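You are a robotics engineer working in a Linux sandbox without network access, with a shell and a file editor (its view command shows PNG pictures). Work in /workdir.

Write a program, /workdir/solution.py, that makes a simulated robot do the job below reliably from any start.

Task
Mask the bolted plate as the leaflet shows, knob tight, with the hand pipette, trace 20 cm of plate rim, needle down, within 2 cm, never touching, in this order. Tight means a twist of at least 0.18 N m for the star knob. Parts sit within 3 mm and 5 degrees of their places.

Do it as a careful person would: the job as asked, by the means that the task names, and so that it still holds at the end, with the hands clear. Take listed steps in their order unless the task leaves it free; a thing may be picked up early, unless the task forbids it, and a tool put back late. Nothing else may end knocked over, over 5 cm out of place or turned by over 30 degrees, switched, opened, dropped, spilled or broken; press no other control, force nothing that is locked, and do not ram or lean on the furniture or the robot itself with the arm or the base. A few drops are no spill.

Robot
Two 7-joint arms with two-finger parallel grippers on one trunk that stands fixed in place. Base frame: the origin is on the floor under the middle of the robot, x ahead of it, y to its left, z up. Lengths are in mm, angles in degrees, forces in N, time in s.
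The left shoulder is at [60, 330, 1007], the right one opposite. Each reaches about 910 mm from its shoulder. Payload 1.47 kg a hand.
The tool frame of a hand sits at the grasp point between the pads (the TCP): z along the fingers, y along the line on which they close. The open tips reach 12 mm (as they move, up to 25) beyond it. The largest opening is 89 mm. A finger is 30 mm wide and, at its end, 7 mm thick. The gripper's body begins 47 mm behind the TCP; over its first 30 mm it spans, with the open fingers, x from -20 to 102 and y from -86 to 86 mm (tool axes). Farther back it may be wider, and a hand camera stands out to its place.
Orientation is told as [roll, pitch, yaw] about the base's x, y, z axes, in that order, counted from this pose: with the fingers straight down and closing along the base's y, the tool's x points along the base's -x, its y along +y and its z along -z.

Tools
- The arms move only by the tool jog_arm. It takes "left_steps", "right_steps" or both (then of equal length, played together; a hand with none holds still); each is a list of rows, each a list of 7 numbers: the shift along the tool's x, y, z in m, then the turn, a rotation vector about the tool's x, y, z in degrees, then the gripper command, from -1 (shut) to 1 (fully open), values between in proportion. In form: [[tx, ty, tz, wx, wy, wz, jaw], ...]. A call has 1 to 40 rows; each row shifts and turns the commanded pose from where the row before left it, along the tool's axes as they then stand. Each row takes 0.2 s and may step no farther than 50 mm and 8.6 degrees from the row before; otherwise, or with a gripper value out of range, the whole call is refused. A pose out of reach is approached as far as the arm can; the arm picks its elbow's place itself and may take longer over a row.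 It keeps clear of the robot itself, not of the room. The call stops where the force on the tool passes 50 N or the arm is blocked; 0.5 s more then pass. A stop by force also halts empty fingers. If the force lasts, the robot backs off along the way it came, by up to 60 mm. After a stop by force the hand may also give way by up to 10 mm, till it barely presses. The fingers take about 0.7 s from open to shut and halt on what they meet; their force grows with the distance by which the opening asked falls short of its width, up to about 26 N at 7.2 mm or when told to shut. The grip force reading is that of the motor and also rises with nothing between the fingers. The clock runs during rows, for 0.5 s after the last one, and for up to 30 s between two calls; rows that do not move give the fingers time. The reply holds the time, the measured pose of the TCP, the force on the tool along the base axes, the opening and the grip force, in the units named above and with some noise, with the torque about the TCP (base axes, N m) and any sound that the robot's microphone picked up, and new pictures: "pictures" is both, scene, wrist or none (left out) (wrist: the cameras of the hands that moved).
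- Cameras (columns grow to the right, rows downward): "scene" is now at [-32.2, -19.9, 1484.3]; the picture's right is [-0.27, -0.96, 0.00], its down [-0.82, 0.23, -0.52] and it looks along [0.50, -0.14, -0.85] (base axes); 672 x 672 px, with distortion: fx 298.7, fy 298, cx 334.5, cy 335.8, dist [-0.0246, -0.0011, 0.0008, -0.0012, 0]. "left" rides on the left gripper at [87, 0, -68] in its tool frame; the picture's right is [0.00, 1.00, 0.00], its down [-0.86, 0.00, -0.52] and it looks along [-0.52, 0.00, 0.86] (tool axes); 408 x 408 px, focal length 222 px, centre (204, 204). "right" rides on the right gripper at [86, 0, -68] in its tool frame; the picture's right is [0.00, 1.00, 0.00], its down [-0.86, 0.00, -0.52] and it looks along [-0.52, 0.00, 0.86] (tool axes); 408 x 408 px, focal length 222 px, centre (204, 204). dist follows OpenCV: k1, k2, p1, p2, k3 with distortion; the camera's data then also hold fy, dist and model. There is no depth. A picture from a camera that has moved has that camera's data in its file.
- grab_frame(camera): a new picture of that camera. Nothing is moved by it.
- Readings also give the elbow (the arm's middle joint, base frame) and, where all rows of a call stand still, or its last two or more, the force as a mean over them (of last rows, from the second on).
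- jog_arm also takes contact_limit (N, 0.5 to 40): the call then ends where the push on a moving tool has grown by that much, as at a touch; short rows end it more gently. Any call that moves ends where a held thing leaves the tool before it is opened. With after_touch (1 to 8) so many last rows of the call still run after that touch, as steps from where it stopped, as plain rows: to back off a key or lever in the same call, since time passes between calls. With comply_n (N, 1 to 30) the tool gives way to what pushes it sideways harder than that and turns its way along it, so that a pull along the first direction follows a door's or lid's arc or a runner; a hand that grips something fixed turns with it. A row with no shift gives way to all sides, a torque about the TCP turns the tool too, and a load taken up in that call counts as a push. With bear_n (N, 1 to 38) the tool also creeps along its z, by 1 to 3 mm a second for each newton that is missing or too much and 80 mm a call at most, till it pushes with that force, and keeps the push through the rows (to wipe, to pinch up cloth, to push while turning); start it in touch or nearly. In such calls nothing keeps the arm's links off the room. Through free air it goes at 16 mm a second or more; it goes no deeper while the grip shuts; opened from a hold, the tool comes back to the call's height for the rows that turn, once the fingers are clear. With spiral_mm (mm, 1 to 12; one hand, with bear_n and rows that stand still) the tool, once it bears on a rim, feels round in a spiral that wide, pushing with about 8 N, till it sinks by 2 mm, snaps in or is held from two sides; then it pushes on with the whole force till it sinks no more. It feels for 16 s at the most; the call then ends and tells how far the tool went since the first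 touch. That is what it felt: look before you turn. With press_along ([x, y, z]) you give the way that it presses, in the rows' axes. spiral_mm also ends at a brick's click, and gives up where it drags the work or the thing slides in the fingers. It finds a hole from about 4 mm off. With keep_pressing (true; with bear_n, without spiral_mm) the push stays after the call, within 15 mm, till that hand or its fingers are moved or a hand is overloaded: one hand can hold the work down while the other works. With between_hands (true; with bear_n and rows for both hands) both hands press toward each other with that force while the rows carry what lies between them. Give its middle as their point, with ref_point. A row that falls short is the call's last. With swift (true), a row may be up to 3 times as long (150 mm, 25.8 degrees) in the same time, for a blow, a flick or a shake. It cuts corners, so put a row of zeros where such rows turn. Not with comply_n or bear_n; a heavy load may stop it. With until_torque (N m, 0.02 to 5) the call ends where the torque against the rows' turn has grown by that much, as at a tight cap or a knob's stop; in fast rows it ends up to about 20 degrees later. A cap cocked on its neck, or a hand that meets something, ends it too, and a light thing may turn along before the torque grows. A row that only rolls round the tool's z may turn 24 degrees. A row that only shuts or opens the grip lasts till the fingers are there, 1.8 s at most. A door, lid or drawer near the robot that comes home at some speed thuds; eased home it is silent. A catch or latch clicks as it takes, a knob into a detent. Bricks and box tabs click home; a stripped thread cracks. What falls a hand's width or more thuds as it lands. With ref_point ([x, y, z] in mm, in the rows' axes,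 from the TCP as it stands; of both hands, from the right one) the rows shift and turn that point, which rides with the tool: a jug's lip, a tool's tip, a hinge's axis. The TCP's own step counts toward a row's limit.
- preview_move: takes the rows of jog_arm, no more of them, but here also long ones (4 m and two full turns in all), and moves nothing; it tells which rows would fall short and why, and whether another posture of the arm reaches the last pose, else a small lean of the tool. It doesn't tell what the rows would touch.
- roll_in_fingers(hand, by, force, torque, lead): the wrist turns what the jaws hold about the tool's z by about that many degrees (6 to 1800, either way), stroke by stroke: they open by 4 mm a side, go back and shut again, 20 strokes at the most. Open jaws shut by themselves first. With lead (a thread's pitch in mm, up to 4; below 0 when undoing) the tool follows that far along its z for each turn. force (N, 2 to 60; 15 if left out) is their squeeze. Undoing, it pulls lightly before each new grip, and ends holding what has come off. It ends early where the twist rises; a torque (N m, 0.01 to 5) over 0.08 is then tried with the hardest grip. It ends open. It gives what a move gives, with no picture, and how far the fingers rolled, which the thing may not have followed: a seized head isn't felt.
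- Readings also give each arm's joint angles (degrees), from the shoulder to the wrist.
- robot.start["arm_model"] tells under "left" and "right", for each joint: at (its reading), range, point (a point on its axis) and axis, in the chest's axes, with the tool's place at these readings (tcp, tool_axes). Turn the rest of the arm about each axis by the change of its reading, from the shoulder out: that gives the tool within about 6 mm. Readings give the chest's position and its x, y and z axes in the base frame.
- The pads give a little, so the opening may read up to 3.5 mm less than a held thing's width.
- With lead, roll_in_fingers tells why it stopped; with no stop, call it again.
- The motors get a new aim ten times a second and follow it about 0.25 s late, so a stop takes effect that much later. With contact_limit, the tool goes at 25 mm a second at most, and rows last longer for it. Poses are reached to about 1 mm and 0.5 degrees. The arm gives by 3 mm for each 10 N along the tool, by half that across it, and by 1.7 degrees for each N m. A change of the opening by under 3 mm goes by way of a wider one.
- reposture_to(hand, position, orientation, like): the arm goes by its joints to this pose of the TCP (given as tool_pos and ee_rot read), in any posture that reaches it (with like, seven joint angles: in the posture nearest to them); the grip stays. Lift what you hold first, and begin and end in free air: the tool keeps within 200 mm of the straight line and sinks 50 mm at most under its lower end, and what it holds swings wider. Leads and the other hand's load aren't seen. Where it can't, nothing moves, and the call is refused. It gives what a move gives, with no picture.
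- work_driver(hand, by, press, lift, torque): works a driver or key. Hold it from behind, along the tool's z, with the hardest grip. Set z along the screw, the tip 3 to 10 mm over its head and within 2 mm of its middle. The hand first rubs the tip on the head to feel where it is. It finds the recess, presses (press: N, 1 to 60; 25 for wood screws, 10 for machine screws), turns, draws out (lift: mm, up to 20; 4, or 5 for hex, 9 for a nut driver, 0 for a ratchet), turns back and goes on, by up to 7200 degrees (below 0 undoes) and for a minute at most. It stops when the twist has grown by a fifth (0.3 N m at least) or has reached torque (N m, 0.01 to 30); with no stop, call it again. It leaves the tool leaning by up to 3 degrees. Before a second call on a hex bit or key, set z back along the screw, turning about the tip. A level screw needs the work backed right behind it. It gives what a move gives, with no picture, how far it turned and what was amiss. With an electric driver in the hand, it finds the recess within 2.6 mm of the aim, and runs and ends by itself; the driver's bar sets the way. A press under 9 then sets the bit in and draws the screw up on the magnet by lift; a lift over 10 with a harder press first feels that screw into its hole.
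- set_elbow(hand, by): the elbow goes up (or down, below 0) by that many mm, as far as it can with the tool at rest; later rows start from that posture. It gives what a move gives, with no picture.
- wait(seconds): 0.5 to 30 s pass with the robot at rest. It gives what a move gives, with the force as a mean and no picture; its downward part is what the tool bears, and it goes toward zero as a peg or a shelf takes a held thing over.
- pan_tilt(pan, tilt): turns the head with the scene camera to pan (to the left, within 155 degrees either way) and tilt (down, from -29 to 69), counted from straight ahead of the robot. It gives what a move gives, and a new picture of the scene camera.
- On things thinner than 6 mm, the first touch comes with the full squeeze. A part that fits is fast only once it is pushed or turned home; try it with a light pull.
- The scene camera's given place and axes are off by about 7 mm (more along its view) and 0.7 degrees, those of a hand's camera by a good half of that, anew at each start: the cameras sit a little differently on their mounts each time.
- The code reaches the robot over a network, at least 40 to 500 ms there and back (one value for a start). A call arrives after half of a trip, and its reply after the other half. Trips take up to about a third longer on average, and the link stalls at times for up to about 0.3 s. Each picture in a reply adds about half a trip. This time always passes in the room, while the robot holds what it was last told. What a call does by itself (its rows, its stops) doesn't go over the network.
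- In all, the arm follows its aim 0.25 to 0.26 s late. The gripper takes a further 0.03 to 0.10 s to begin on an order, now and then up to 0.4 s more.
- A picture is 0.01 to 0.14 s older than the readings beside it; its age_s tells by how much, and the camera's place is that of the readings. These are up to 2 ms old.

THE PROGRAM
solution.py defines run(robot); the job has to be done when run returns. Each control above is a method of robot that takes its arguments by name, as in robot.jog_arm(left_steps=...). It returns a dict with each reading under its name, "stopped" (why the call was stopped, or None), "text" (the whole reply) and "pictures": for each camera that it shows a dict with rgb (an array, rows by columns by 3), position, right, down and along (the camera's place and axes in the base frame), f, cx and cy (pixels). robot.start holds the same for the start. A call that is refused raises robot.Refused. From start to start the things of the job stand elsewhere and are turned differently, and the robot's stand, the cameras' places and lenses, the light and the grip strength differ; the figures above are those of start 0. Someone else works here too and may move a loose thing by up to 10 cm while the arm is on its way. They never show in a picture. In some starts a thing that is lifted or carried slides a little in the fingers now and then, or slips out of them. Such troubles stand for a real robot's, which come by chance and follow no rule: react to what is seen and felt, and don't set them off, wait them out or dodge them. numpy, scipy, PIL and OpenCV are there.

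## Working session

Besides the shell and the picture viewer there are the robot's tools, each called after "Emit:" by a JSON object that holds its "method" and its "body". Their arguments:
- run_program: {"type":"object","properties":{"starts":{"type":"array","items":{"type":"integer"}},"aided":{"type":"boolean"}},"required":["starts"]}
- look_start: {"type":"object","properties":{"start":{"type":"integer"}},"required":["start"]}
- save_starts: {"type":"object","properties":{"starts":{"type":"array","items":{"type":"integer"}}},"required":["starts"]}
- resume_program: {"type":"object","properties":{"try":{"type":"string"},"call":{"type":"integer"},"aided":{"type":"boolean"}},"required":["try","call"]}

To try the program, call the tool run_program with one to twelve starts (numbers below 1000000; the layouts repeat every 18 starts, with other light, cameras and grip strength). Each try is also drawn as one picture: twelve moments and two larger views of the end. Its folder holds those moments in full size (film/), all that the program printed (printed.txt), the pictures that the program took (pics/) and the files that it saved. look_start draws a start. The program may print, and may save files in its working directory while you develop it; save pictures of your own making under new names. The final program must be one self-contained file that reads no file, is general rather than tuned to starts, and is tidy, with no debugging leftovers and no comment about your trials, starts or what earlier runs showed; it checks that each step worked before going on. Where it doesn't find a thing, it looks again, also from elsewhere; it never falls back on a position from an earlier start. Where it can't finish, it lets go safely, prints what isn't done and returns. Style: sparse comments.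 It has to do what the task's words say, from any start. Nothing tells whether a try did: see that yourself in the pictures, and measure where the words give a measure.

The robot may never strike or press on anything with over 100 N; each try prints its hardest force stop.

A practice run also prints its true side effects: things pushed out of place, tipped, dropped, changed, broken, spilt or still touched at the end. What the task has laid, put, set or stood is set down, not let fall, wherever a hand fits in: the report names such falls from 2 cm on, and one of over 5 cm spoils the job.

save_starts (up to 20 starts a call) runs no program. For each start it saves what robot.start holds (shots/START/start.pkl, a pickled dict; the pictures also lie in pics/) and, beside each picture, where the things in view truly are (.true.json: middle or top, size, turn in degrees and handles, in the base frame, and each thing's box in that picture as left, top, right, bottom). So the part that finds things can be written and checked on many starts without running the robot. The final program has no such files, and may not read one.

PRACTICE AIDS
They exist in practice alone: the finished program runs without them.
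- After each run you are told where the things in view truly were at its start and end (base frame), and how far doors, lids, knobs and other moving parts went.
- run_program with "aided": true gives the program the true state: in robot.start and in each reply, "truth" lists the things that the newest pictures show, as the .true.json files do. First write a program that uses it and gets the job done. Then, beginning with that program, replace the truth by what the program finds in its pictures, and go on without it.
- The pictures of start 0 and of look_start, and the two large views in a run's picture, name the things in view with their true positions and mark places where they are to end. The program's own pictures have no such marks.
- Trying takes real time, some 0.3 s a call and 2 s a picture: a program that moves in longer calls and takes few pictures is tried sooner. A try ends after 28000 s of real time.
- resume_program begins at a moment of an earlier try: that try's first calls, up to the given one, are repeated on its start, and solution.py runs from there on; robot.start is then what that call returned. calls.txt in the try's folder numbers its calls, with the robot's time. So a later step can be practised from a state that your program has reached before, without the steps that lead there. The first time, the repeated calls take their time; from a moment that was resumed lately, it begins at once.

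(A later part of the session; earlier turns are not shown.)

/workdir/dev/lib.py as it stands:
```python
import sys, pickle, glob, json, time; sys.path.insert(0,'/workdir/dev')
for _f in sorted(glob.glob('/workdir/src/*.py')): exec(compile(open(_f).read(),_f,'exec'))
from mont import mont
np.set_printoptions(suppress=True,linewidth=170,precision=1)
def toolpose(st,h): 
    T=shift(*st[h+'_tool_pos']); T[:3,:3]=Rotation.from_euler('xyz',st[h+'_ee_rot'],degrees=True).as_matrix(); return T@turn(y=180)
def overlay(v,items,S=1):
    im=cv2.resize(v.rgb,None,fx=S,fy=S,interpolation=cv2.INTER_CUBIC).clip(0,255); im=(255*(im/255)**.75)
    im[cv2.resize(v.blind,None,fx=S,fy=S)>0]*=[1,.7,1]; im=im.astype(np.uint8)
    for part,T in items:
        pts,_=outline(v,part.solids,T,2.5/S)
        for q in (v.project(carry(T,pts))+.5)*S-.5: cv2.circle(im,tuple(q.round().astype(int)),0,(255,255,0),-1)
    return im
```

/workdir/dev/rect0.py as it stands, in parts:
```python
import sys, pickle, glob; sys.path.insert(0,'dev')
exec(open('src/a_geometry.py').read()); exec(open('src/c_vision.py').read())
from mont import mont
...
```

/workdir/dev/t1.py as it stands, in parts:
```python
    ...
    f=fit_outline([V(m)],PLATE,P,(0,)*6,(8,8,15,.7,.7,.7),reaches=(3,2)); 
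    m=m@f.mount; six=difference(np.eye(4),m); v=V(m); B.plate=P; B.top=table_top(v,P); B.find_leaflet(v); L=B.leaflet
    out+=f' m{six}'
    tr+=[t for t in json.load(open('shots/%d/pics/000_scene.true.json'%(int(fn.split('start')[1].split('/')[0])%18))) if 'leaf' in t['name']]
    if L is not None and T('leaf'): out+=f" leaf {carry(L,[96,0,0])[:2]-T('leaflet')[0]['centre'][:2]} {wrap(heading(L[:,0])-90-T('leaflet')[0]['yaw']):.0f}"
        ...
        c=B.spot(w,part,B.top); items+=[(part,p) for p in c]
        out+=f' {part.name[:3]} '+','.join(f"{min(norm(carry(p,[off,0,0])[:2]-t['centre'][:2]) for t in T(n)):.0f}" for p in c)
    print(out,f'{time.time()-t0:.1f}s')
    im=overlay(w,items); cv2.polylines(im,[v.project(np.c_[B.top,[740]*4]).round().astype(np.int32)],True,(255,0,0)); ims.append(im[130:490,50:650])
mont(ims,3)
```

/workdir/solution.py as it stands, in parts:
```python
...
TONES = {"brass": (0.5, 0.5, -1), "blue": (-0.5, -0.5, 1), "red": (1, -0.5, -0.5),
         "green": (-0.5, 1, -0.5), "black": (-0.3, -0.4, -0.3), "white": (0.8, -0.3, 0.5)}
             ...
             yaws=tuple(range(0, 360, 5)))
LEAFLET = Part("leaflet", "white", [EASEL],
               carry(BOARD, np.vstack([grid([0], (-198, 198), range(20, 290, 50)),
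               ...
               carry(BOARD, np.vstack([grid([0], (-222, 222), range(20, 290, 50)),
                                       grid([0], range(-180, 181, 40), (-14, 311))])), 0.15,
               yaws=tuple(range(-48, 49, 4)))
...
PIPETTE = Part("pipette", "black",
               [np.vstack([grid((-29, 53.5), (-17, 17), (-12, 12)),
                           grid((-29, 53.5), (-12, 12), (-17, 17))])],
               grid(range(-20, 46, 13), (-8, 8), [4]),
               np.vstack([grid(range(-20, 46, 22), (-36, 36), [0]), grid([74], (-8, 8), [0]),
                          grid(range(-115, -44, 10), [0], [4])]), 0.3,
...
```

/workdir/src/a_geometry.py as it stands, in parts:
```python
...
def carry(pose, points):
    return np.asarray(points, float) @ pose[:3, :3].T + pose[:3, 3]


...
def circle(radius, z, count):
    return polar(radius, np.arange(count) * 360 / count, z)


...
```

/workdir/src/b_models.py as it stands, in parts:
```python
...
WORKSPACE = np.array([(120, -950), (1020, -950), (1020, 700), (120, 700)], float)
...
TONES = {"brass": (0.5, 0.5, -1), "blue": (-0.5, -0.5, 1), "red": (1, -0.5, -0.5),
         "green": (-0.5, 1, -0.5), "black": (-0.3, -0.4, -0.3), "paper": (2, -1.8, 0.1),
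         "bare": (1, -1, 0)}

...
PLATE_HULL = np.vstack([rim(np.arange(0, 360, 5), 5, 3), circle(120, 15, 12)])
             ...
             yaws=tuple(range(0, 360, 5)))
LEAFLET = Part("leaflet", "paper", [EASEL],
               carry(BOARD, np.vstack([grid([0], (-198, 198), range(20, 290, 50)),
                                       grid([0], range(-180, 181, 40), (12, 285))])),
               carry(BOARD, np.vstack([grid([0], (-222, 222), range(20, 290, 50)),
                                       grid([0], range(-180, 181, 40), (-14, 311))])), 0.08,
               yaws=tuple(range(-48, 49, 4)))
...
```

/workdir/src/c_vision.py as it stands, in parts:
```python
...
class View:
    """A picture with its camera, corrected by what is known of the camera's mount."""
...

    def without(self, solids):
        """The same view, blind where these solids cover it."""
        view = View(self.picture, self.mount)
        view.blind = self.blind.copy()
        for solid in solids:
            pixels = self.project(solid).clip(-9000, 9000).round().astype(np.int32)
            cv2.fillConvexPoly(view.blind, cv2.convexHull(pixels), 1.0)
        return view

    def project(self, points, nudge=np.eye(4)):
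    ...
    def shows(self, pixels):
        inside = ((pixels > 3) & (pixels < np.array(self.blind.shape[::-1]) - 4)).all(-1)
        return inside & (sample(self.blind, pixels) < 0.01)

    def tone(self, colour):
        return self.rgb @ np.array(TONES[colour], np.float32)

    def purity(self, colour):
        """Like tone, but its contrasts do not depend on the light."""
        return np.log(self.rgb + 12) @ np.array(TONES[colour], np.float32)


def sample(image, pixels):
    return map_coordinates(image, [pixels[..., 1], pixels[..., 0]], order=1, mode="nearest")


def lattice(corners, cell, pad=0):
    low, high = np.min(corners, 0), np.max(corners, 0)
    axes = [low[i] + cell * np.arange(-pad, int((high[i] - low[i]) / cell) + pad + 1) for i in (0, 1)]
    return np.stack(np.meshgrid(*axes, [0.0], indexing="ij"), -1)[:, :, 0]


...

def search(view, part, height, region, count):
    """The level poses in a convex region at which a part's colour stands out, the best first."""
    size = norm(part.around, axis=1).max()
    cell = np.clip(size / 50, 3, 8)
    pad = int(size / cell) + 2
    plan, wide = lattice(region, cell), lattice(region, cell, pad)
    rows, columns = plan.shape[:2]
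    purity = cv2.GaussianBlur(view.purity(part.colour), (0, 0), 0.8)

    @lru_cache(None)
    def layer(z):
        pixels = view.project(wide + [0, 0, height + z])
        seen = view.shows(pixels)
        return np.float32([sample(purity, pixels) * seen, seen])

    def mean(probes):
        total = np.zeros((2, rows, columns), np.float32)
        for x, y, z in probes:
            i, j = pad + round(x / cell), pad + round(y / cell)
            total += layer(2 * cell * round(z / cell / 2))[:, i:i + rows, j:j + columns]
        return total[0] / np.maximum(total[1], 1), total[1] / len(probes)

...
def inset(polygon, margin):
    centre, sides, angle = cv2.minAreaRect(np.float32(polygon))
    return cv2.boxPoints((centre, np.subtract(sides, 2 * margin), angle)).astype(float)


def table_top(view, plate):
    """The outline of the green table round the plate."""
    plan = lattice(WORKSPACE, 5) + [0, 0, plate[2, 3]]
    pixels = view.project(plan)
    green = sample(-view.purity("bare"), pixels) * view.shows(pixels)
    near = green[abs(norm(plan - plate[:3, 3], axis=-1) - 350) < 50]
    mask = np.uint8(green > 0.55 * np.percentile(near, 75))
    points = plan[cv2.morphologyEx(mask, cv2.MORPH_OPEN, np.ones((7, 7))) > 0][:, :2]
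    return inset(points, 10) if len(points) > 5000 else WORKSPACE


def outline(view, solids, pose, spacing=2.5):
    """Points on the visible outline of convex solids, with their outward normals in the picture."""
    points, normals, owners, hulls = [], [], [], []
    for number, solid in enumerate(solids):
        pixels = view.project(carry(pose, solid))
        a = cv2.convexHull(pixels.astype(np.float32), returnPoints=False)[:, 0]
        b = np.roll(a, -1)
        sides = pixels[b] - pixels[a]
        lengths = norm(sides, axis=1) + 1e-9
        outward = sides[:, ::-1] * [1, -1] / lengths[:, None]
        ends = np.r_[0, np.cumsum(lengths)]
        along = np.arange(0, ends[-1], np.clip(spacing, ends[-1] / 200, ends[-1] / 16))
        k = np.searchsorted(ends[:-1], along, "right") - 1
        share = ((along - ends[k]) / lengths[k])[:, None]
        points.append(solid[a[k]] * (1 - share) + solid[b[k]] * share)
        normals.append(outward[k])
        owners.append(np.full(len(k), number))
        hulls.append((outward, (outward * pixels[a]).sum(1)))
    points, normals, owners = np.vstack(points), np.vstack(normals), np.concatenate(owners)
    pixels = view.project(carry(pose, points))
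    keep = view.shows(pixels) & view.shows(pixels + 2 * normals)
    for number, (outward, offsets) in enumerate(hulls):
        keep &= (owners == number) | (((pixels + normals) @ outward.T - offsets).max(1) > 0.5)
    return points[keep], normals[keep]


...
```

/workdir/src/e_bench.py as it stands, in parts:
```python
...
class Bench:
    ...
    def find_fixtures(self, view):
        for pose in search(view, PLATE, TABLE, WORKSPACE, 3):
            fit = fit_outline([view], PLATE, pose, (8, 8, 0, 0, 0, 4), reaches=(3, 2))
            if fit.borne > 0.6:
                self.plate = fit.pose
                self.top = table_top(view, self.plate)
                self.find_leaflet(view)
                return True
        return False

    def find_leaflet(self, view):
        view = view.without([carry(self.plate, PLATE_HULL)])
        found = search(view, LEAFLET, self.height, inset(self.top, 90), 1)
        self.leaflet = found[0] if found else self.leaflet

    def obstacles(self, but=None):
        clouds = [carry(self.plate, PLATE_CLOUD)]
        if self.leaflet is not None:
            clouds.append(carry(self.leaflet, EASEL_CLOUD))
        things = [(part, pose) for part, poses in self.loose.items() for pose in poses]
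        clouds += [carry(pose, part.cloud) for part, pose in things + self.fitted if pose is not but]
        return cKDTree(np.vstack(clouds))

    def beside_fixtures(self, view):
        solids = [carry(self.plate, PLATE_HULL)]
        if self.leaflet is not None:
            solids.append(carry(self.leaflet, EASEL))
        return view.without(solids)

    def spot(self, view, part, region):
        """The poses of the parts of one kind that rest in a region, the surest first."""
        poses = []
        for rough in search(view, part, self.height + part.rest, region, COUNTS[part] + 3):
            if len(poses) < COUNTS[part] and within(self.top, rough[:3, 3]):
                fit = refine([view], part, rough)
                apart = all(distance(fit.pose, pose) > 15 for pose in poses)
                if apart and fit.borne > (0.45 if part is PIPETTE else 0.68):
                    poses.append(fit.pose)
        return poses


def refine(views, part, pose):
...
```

```bash
cd /workdir && sed -i "s/%18))) if 'leaf'/%18)))['things'] if 'leaf'/" dev/t1.py && python3 dev/t1.py 'runs/009_*/v_000*'; grep -n "DEPTH\|TRUTH" runs/006_start0/printed.txt | tail -12 | cut -c1-200; grep "^down" runs/006_start0/printed.txt | tail -4 | cut -c1-600
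```

```text
start0/v plate [-6.3  7.3] 4.4s m[ -5.  -12.2   8.3  -0.3   0.7   0.5] leaf [3.1 0.3] -4 dis 3 pip 18 kno 3 red 2,3,3,2,3 gre 2,3,3,3 8.7s
start11/ plate [-0.7  9.1] 3.8s m[ 2.4 -6.9 12.1 -0.3  0.4  0.1] dis  pip 385 kno 3 red 4,4,4 gre 5 8.1s
start12/ plate [-14.8  -7.9] 3.9s m[-14.8  -6.1  12.9   0.3   0.2   0.1] dis 3 pip 19 kno 1 red 4,3,4,4,3 gre 3,3,2,3 8.3s
start13/ plate [-5.3 -7.8] 4.1s m[-10.8  -9.3  -2.3  -0.4   0.1  -0.4] leaf [-293.7  313. ] 10 dis  pip 411 kno  red  gre  9.8s
start15/ plate [-1.7 -1.9] 4.1s m[-7.8 -2.8  2.3 -0.1  0.4 -0.4] leaf [20.3 -2.6] -2 dis 4 pip 5 kno 3 red 5,5,5,6,5 gre 4,4,5,6 7.8s
start17/ plate [ 3.  -2.6] 4.1s m[-6.4 -4.9  3.8 -0.5  0.3 -0.8] leaf [-283.7  232.5] 42 dis  pip 377 kno 616 red  gre 459 8.9s
start3/v plate [-29.2   1.7] 3.8s m[ -2.2 -18.1  -9.2   0.2   0.   -0.4] dis  pip 337 kno 3 red 4,4,4 gre 4,471 7.7s
start4/v plate [19.4 -2.6] 3.5s m[-7.7  1.  24.9 -0.6  0.8  0.6] leaf [-244.5  217.4] 28 dis  pip 335 kno 668 red 4,2,3,888 gre 2 9.7s
start6/v plate [ 6.2 -4. ] 4.0s m[-10.5  -1.9   6.3  -0.4   0.5   0.6] leaf [-272.6  132.9] 34 dis  pip 13 kno 779 red 3,3,4 gre 4 9.4s
91:DEPTH 8 [ -1.64  -0.24 -28.76] None
93:DEPTH 15 [ -1.64  -0.24 -28.76] None
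95:DEPTH 25 [ -1.1   -0.49 -28.44] None
111:DEPTH 3 [  0.95   0.29 -28.57] None
113:DEPTH 8 [  0.95   0.29 -28.57] None
115:DEPTH 15 [  0.95   0.29 -28.57] None
117:DEPTH 25 [  1.03   0.27 -28.25] None
123:TRUTH masking bung [490.0, -246.0, 790.0] -132.0 20 [771.0, 809.0]
124:TRUTH masking bung [490.0, -54.0, 790.0] -42.0 20 [771.0, 810.0]
125:TRUTH masking bung [524.0, -150.0, 790.0] -46.0 22 [768.0, 811.0]
126:TRUTH masking bung [541.0, -53.0, 810.0] -26.0 45 [785.0, 834.0]
127:TRUTH masking bung [427.0, -331.0, 812.0] -135.0 24 [790.0, 835.0]
down {'stopped': "stopped in row 21 (right hand): the force on the tool changed by as much as was asked; the commanded pose now lies on the row's line, as far along as the tool got", 'time_s': 478.5, 'right_tool_pos': [425.6, -322.7, 832.9], 'right_ee_rot': [23.3, 3.9, -178.2], 'right_force': [0.6, 0.2, -0.7], 'right_torque': [-0.14, 0.04, 0.0], 'right_finger_gap': 16.3, 'right_grasp_force': 25.6, 'heard': 'snap', 'stopped in row 21 (right hand)': "the force on the tool changed by as much as was asked; the commanded pose now lies on the row's line, as far along as the tool got"}
down {'stopped': "stopped in row 6 (right hand): the force on the tool changed by as much as was asked; the commanded pose now lies on the row's line, as far along as the tool got", 'time_s': 480.5, 'right_tool_pos': [425.6, -322.7, 832.9], 'right_ee_rot': [23.2, 3.9, -178.3], 'right_force': [1.2, 0.1, 0.0], 'right_torque': [-0.09, 0.01, 0.0], 'right_finger_gap': 16.3, 'right_grasp_force': 26.1, 'stopped in row 6 (right hand)': "the force on the tool changed by as much as was asked; the commanded pose now lies on the row's line, as far along as the tool got"}
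down {'stopped': "stopped in row 8 (right hand): the force on the tool changed by as much as was asked; the commanded pose now lies on the row's line, as far along as the tool got", 'time_s': 483.1, 'right_tool_pos': [425.6, -322.7, 832.9], 'right_ee_rot': [23.2, 3.9, -178.2], 'right_force': [-0.2, -0.1, 0.5], 'right_torque': [-0.07, -0.01, 0.0], 'right_finger_gap': 16.3, 'right_grasp_force': 26.0, 'stopped in row 8 (right hand)': "the force on the tool changed by as much as was asked; the commanded pose now lies on the row's line, as far along as the tool got"}
down {'stopped': "stopped in row 12 (right hand): the force on the tool changed by as much as was asked; the commanded pose now lies on the row's line, as far along as the tool got", 'time_s': 486.3, 'right_tool_pos': [425.7, -322.8, 832.6], 'right_ee_rot': [23.3, 3.9, -178.3], 'right_force': [-0.4, 0.1, 0.9], 'right_torque': [-0.1, 0.01, -0.04], 'right_finger_gap': 16.3, 'right_grasp_force': 25.8, 'stopped in row 12 (right hand)': "the force on the tool changed by as much as was asked; the commanded pose now lies on the row's line, as far along as the tool got"}
```

```bash
cd /workdir && sed -n 41,58p runs/007_start0/printed.txt | grep ">>" | cut -c1-220
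```

```text
>> open t 470.9 rel [  0.1  -0.1 -30.4] F [ 0.8 -0.9  0.1] mean [0.22, 0.42, -0.34] T [-0.02, 0.0, 0.0] gap 29.5 heard None 
>> grip t 479.8 rel [ -0.2   0.2 -29.5] F [-0.6  0.1  0.1] mean [-0.03, -0.13, 0.16] T [0.01, 0.05, 0.03] gap 0.2 heard None 
>> pull t 481.6 rel [  0.1   0.6 -30.4] F [0.1 1.4 0.4] mean [0.11, 0.05, 0.14] T [-0.01, 0.02, -0.05] gap 0.2 heard None 
>> pull t 483.3 rel [  0.3   0.2 -31.6] F [ 0.  -1.  -0.1] mean [-0.16, -0.1, 0.07] T [-0.02, 0.0, 0.0] gap 0.2 heard None 
>> pull t 485.3 rel [  0.5   0.5 -32.4] F [-0.6  0.1  0.5] mean [-0.18, 0.17, -0.04] T [-0.03, -0.03, 0.04] gap 0.2 heard None 
>> pull t 487.2 rel [  0.7  -0.1 -33.9] F [ 0.  -0.1 -0.1] mean [-0.26, -0.16, -0.06] T [-0.02, 0.02, -0.01] gap 0.2 heard None 
>> pull t 489.0 rel [ -0.1   0.2 -35. ] F [0.4 0.6 0.9] mean [0.11, 0.1, 0.05] T [-0.04, 0.01, 0.02] gap 0.2 heard None 
>> pull t 491.6 rel [ -1.1   0.2 -36. ] F [ 0.6 -0.2 -0. ] mean [-0.02, 0.05, 0.12] T [0.0, 0.03, 0.0] gap 0.2 heard None 
>> pull t 493.3 rel [ -0.5  -0.2 -37.3] F [-0.2  0.1 -0.5] mean [-0.12, -0.14, 0.11] T [0.0, 0.0, 0.01] gap 0.2 heard None 
>> push t 497.2 rel [ -0.4   0.3 -24.6] F [-0.7  0.7 -4.7] mean None T [0.0, 0.0, 0.0] gap 0.2 heard None 
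>> rest t 498.8 rel [ -0.4   0.3 -24.6] F [-1.9  0.9 -6. ] mean [-1.47, 1.13, 4.77] T [-0.07, 0.06, -0.05] gap 0.2 heard None 
>> tug t 501.8 rel [ -0.4   0.3 -27.1] F [-0.9 -0.   0.2] mean None T [-0.01, 0.0, 0.01] gap 0.2 heard None 
```

View /workdir/dev/o.png

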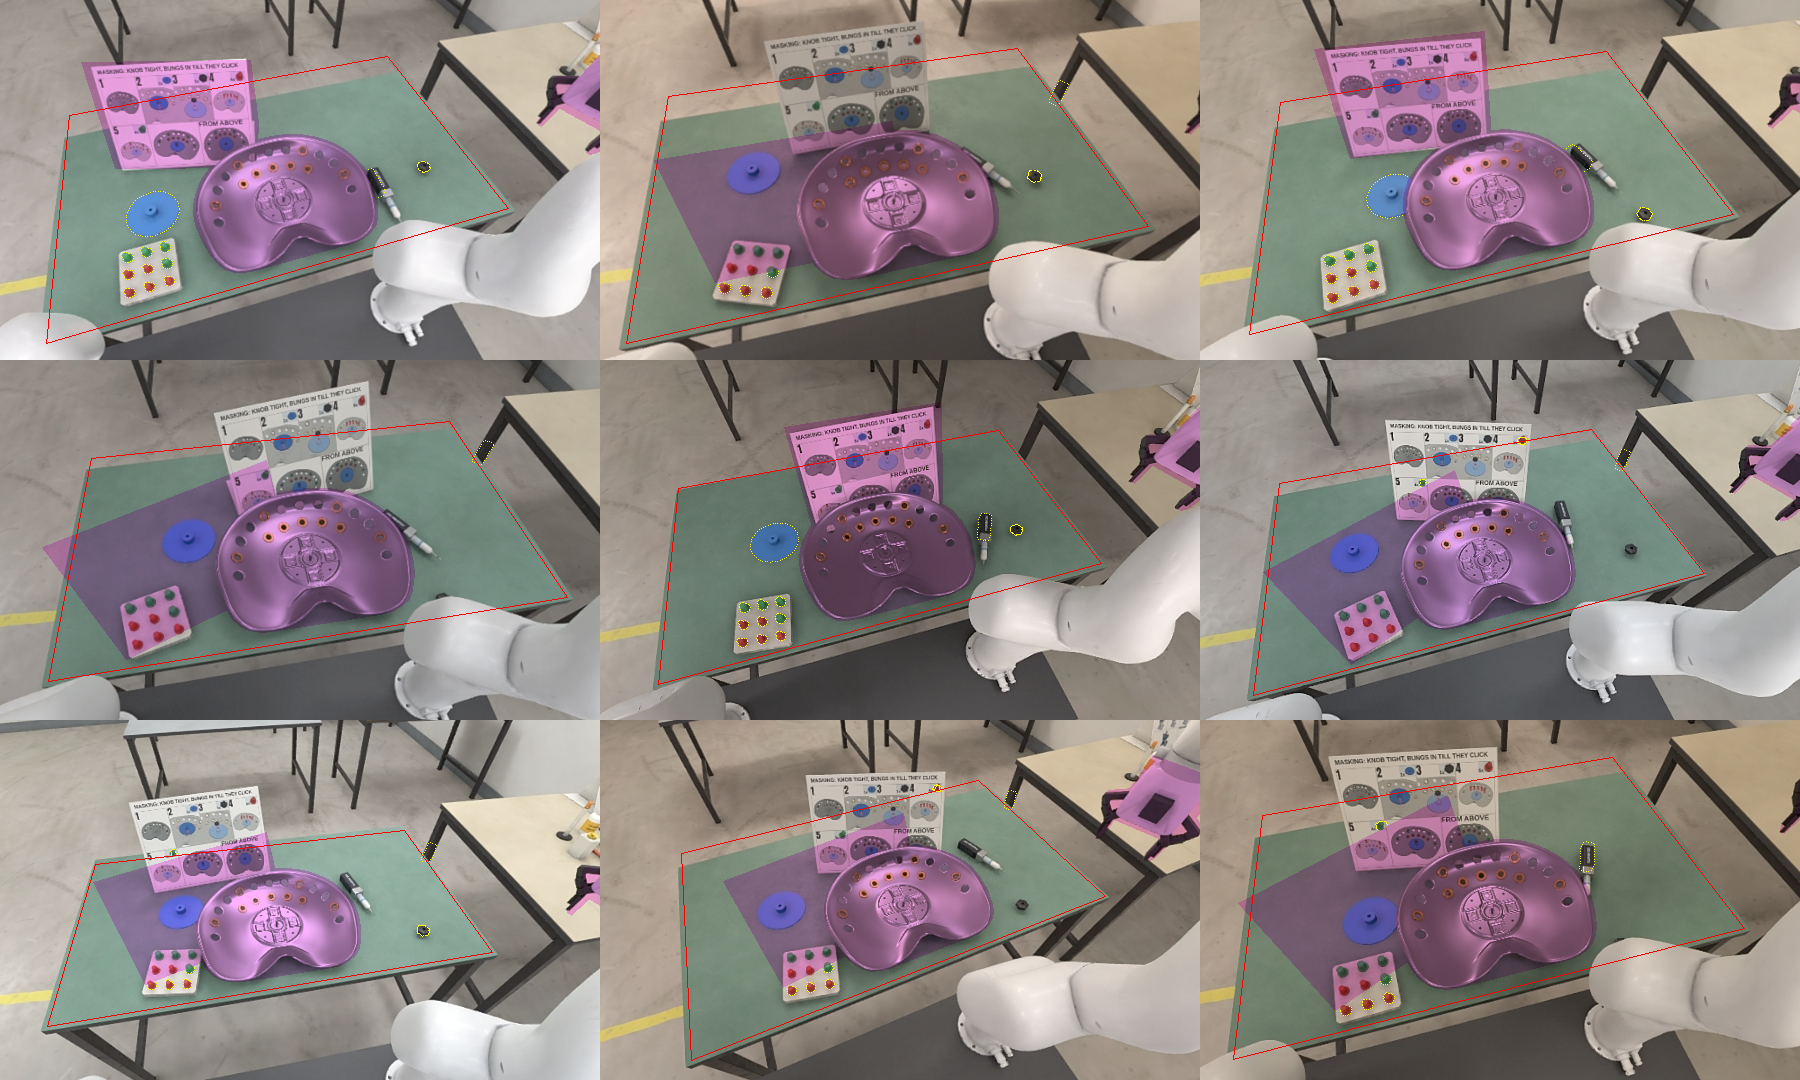

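```bash
cd /workdir && python3 - <<'E'
s=open('src/c_vision.py').read()
a=s.index('def table_top'); b=s.index('def outline(')
s=s[:a]+'''def tabletop(view, plate):
    """How much each pixel looks like the table round the plate, from 0 to 1."""
    hues = np.dstack([view.purity("red"), view.purity("blue")])
    ring = view.project(carry(plate, circle(330, 0, 90)))
    around = np.transpose([sample(hues[..., i], ring) for i in (0, 1)])
    table = np.median(around[np.argsort(around.sum(1))[:40]], 0)
    return np.exp(-(norm(cv2.blur(hues, (3, 3)) - table, axis=-1) / 0.14) ** 4).astype(np.float32)


'''+s[b:]
s=s.replace("def search(view, part, height, region, count):","def search(view, part, height, region, count, purity=None):")
s=s.replace("    purity = cv2.GaussianBlur(view.purity(part.colour), (0, 0), 0.8)","    purity = cv2.GaussianBlur(view.purity(part.colour) if purity is None else purity, (0, 0), 0.8)")
s=s.replace('''    def without(self, solids):
        """The same view, blind where these solids cover it."""
        view = View(self.picture, self.mount)
        view.blind = self.blind.copy()
        for solid in solids:
            pixels = self.project(solid).clip(-9000, 9000).round().astype(np.int32)
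            cv2.fillConvexPoly(view.blind, cv2.convexHull(pixels), 1.0)
        return view
''','''    def covered(self, solid):
        pixels = self.project(solid).clip(-9000, 9000).round().astype(np.int32)
        return cv2.fillConvexPoly(np.zeros_like(self.blind), cv2.convexHull(pixels), 1.0)

    def without(self, solids, beyond=None):
        """The same view, blind where the solids cover it, and beyond one more."""
        view = View(self.picture, self.mount)
        masks = [self.blind, *map(self.covered, solids)]
        view.blind = np.max(masks if beyond is None else masks + [1 - self.covered(beyond)], 0)
        return view
''')
open('src/c_vision.py','w').write(s)
s=open('src/b_models.py').read()
s=s.replace(''', "paper": (2, -1.8, 0.1),
         "bare": (1, -1, 0)}''','}').replace('"leaflet", "paper"','"leaflet", "white"').replace("(-14, 311))])), 0.08","(-14, 311))])), 0.15")
open('src/b_models.py','w').write(s)
s=open('src/e_bench.py').read()
a=s.index("                self.top = table_top"); b=s.index("    def obstacles")
s=s[:a]+'''                self.find_furniture(view)
                return True
        return False

    def find_furniture(self, view):
        table = tabletop(view, self.plate)
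        plan = lattice(WORKSPACE, 5) + [0, 0, self.height]
        pixels = view.project(plan)
        mask = np.uint8((sample(table, pixels) > 0.5) & view.shows(pixels))
        points = plan[cv2.morphologyEx(mask, cv2.MORPH_OPEN, np.ones((9, 9))) > 0][:, :2]
        if len(points) > 5000:
            self.top = inset(points, 5)
        dark = view.purity("black")
        paper = 1 - table - np.clip(dark - np.median(dark[table > 0.5]), -0.7, 0)
        view = view.without([carry(self.plate, PLATE_HULL)])
        found = search(view, LEAFLET, self.height, inset(self.top, 90), 1, paper)
        self.leaflet = found[0] if found else self.leaflet

'''+s[b:]
s=s.replace('''        return view.without(solids)
''','''        corners = np.c_[self.top, np.full(len(self.top), self.height)]
        border = np.linspace(corners, np.roll(corners, 1, 0), 20).reshape(-1, 3)
        return view.without(solids, beyond=border)
''')
open('src/e_bench.py','w').write(s)
s=open('dev/t1.py').read()
s=s.replace("B.top=table_top(v,P); B.find_leaflet(v)","B.find_furniture(v)")
open('dev/t1.py','w').write(s)
E
python3 dev/t1.py 'runs/009_*/v_000*'
```

```text
start0/v plate [-6.3  7.3] 2.1s m[ -5.  -12.2   8.3  -0.3   0.7   0.5] leaf [9.  1.8] 0 dis 3 pip 18 kno 3 red 2,3,3,2,3 gre 2,3,3,3 5.0s
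start11/ plate [-0.7  9.1] 2.2s m[ 2.4 -6.9 12.1 -0.3  0.4  0.1] dis 3 pip 412 kno  red 4,4,4,4,3 gre 3,3,4,3 6.3s
start12/ plate [-14.8  -7.9] 2.1s m[-14.8  -6.1  12.9   0.3   0.2   0.1] dis 3 pip 19 kno 1 red 4,4,3,4,3 gre 3,3,2,3 4.9s
start13/ plate [-5.3 -7.8] 2.1s m[-10.8  -9.3  -2.3  -0.4   0.1  -0.4] leaf [15.7  1.8] -2 dis 3 pip 5 kno  red 3,3,3,4,3 gre 3,2,3,4 5.9s
start15/ plate [-1.7 -1.9] 2.1s m[-7.8 -2.8  2.3 -0.1  0.4 -0.4] leaf [17.5 -0.4] -2 dis 4 pip 5 kno 3 red 5,5,5,6,5 gre 4,4,5,6 4.7s
start17/ plate [ 3.  -2.6] 2.0s m[-6.4 -4.9  3.8 -0.5  0.3 -0.8] leaf [8.4 2.5] -2 dis 3 pip 3 kno 4 red 4,3,3,4,3 gre 3,4,4,3 4.6s
start3/v plate [-29.2   1.7] 1.9s m[ -2.2 -18.1  -9.2   0.2   0.   -0.4] dis 2 pip 31 kno 3 red 3,3,4,4,4 gre 3,3,3,3 4.5s
start4/v plate [19.4 -2.6] 2.0s m[-7.7  1.  24.9 -0.6  0.8  0.6] leaf [13.4 -5.5] 0 dis 4 pip 649 kno 3 red 3,3,2,3,2 gre 2,2,2,2 5.1s
start6/v plate [ 6.2 -4. ] 1.9s m[-10.5  -1.9   6.3  -0.4   0.5   0.6] leaf [17.2 -2.6] 2 dis 4 pip 1 kno  red 3,3,4,4,4 gre 4,3,3,4 5.4s
```

View /workdir/dev/o.png

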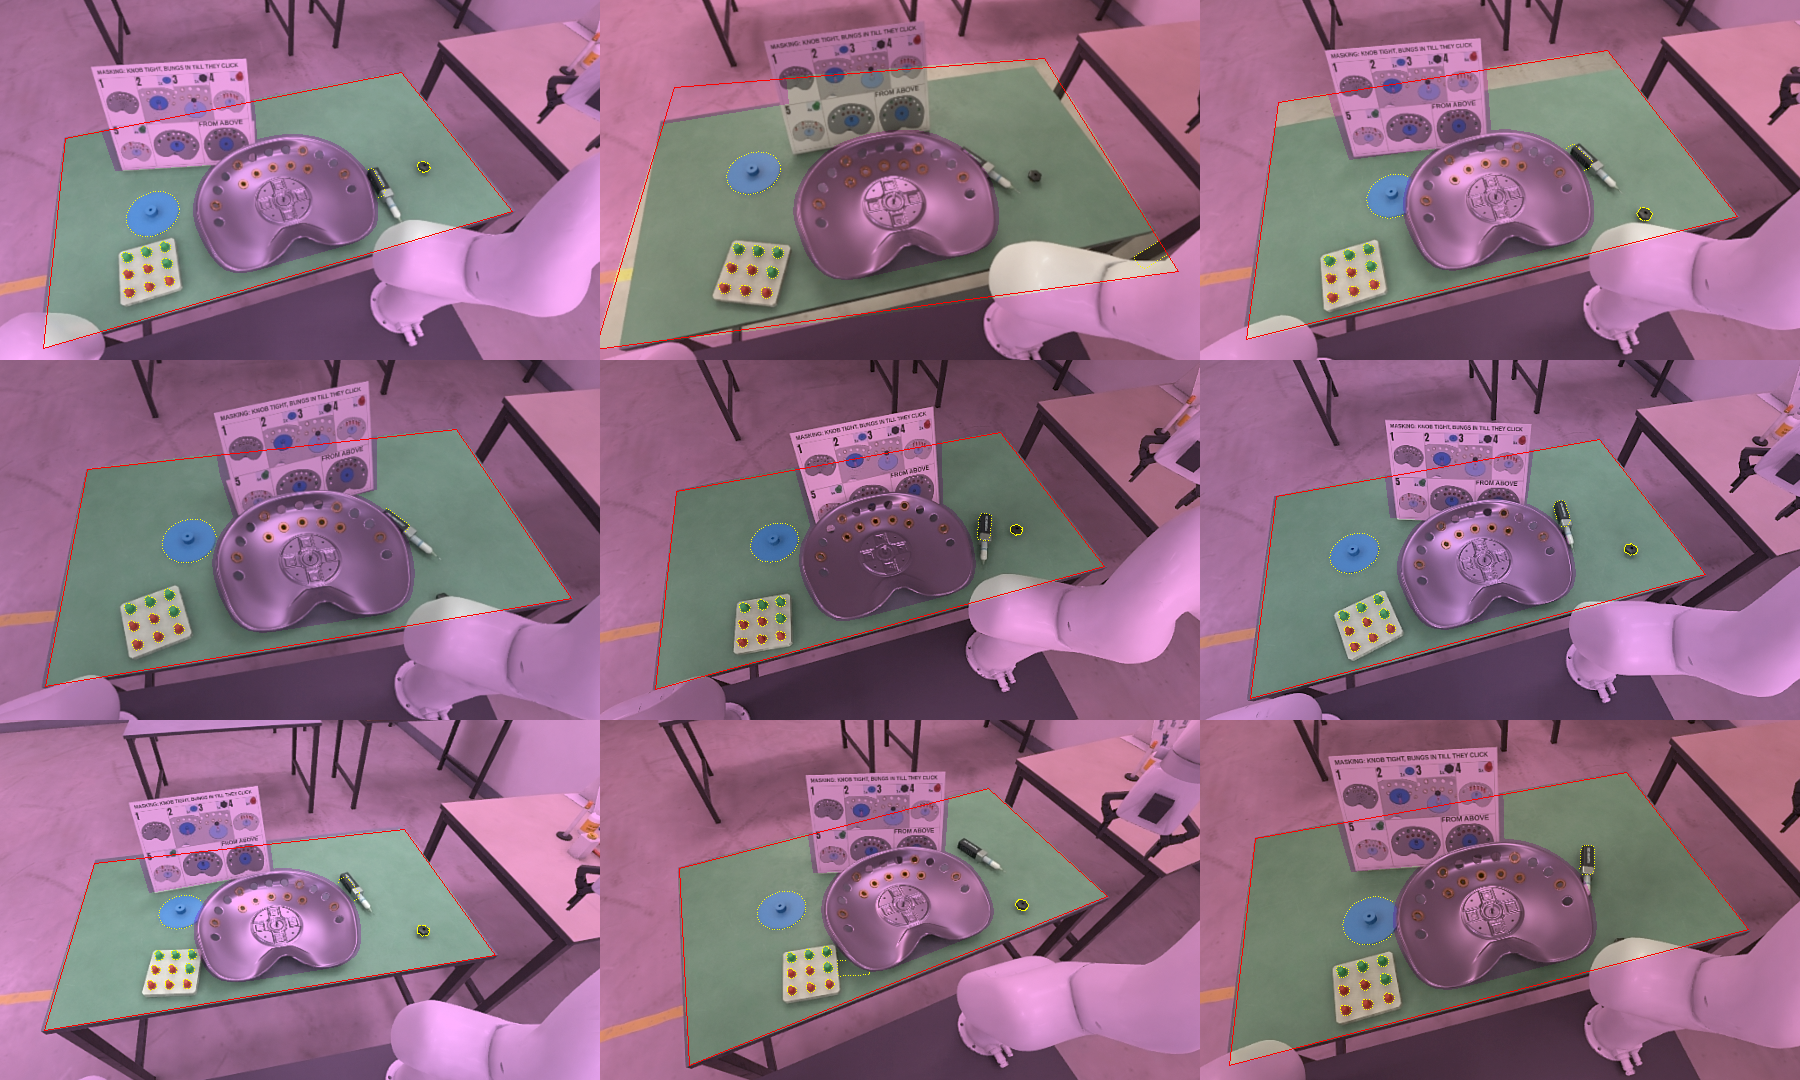

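```bash
cd /workdir && python3 - <<'E'
s=open('src/c_vision.py').read()
a=s.index('    def tone('); b=s.index('def sample(')
s=s[:a]+'''    def tone(self, colour, rgb=None):
        tone = (self.rgb if rgb is None else rgb) @ np.array(TONES[colour], np.float32)
        if colour == "black":  # lettering and glints are closed over
            return cv2.morphologyEx(tone, cv2.MORPH_CLOSE, np.ones((5, 5)))
        return tone

    def purity(self, colour):
        """Like tone, but its contrasts do not depend on the light."""
        tone = self.tone(colour, np.log(self.rgb + 12))
        if colour == "black" and not self.blind.all():
            return np.clip(tone - np.median(tone[self.blind == 0]), -0.25, 1)
        return tone


'''+s[b:]
a=s.index('def tabletop'); b=s.index('def outline(')
s=s[:a]+'''def tabletop(view, plate):
    """How much each pixel looks like the green table round the plate, from 0 to 1."""
    hues = cv2.blur(np.dstack([view.purity("green"), view.purity("blue")]), (3, 3))
    grey, around = (np.transpose([sample(hues[..., i], view.project(carry(plate, points)))
                                  for i in (0, 1)])
                    for points in (circle(70, 30, 40), circle(330, 0, 90)))
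    table = np.median(around[np.argsort(around[:, 0])[-40:]], 0)
    tolerance = 0.5 * norm(table - np.median(grey, 0))
    return np.exp(-(norm(hues - table, axis=-1) / tolerance) ** 4).astype(np.float32)


'''+s[b:]
open('src/c_vision.py','w').write(s)
s=open('src/e_bench.py').read()
s=s.replace('''        points = plan[cv2.morphologyEx(mask, cv2.MORPH_OPEN, np.ones((9, 9))) > 0][:, :2]
''','''        _, patches = cv2.connectedComponents(cv2.morphologyEx(mask, cv2.MORPH_OPEN, np.ones((7, 7))))
        points = plan[(patches > 0) & (np.bincount(patches.ravel())[patches] > 1500)][:, :2]
''').replace('''        dark = view.purity("black")
        paper = 1 - table - np.clip(dark - np.median(dark[table > 0.5]), -0.7, 0)
''','''        light = np.log(view.rgb.mean(-1) + 12)
        paper = 1 - table + np.clip(light - np.median(light[table > 0.5]), 0, 0.7)
''').replace("(0.45 if part is PIPETTE else 0.68)","(0.55 if part is PIPETTE else 0.68)")
open('src/e_bench.py','w').write(s)
s=open('dev/t1.py').read()
s=s.replace("for p in c)\n","+f'/{refine([w],part,p).borne:.2f}' for p in c[:2])\n")
open('dev/t1.py','w').write(s)
E
python3 dev/t1.py 'runs/009_*/v_000*' | cut -d']' -f3-
```

```text
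 leaf [ 6.9 -5.4] 0 dis 3/0.93 pip 9/0.60 kno 3/0.97 red 2/0.94,3/0.93 gre 2/0.92,3/0.90 4.8s
 dis 3/0.96 pip 570/0.84 kno 3/0.97 red 4/0.92,4/0.95 gre 3/0.90,3/0.91 5.0s
 dis 3/0.96 pip 0/0.73 kno 1/0.84 red 4/0.95,4/0.95 gre 3/0.97,3/0.95 4.8s
 leaf [15.5  1.4] -2 dis 3/0.94 pip 5/0.90 kno 239/0.79 red 3/0.93,3/0.94 gre 3/0.91,2/0.93 4.9s
 leaf [15.3 -0.4] -2 dis 4/0.91 pip 5/0.75 kno 3/0.97 red 5/0.97,5/0.91 gre 4/0.93,4/0.88 4.8s
 leaf [6.2 2.5] -2 dis 3/0.95 pip 118/0.73 kno 4/0.97 red 4/0.93,3/0.94 gre 3/0.96,4/0.93 4.6s
 dis 2/0.95 pip 118/0.75 kno 3/0.97 red 3/0.97,3/0.97 gre 3/0.95,3/0.95 4.7s
 leaf [13.4 -5.5] 0 dis 4/0.95 pip 114/0.62 kno 3/0.98 red 3/0.93,3/0.95 gre 2/0.95,2/0.94 4.7s
 leaf [17.2 -2.6] 2 dis 4/0.93 pip 119/0.81 kno  red 3/0.96,3/0.96 gre 4/0.94,3/0.93 5.8s
```

```bash
cd /workdir && python3 - <<'E'
s=open('src/c_vision.py').read()
s=s.replace('''    def tone(self, colour, rgb=None):
        tone = (self.rgb if rgb is None else rgb) @ np.array(TONES[colour], np.float32)
''','''    def tone(self, colour):
        tone = self.rgb @ np.array(TONES[colour], np.float32)
''').replace("tone = self.tone(colour, np.log(self.rgb + 12))","tone = np.log(self.rgb + 12) @ np.array(TONES[colour], np.float32)").replace("-0.25, 1)","-0.4, 1)")
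open('src/c_vision.py','w').write(s)
s=open('dev/t1.py').read()
s=s.replace("ims.append(im[130:490,50:650])","ims.append(overlay(w,items,2)[400:840,600:1200])")
open('dev/t1.py','w').write(s)
E
python3 dev/t1.py 'runs/009_*/v_000*' | cut -d']' -f3-
```

```text
 leaf [ 6.9 -5.4] 0 dis 3/0.93 pip 75/0.62 kno 3/0.97 red 2/0.94,3/0.93 gre 2/0.92,3/0.90 4.6s
 dis 3/0.96 pip 108/0.61 kno 3/0.97 red 4/0.92,4/0.95 gre 3/0.90,3/0.91 5.0s
 dis 3/0.96 pip 33/0.74 kno 1/0.84 red 4/0.95,4/0.95 gre 3/0.97,3/0.95 4.8s
 leaf [15.5  1.4] -2 dis 3/0.94 pip 5/0.90 kno  red 3/0.93,3/0.94 gre 3/0.91,2/0.93 5.8s
 leaf [15.3 -0.4] -2 dis 4/0.91 pip 5/0.75 kno 3/0.97 red 5/0.97,5/0.91 gre 4/0.93,4/0.88 4.6s
 leaf [6.2 2.5] -2 dis 3/0.95 pip 4/0.73 kno 4/0.97 red 4/0.93,3/0.94 gre 3/0.96,4/0.93 4.6s
 dis 2/0.95 pip 3/0.75 kno 3/0.97 red 3/0.97,3/0.97 gre 3/0.95,3/0.95 4.5s
 leaf [13.4 -5.5] 0 dis 4/0.95 pip 1/0.77 kno 3/0.98 red 3/0.93,3/0.95 gre 2/0.95,2/0.94 4.5s
 leaf [17.2 -2.6] 2 dis 4/0.93 pip 119/0.81 kno  red 3/0.96,3/0.96 gre 4/0.94,3/0.93 5.2s
```

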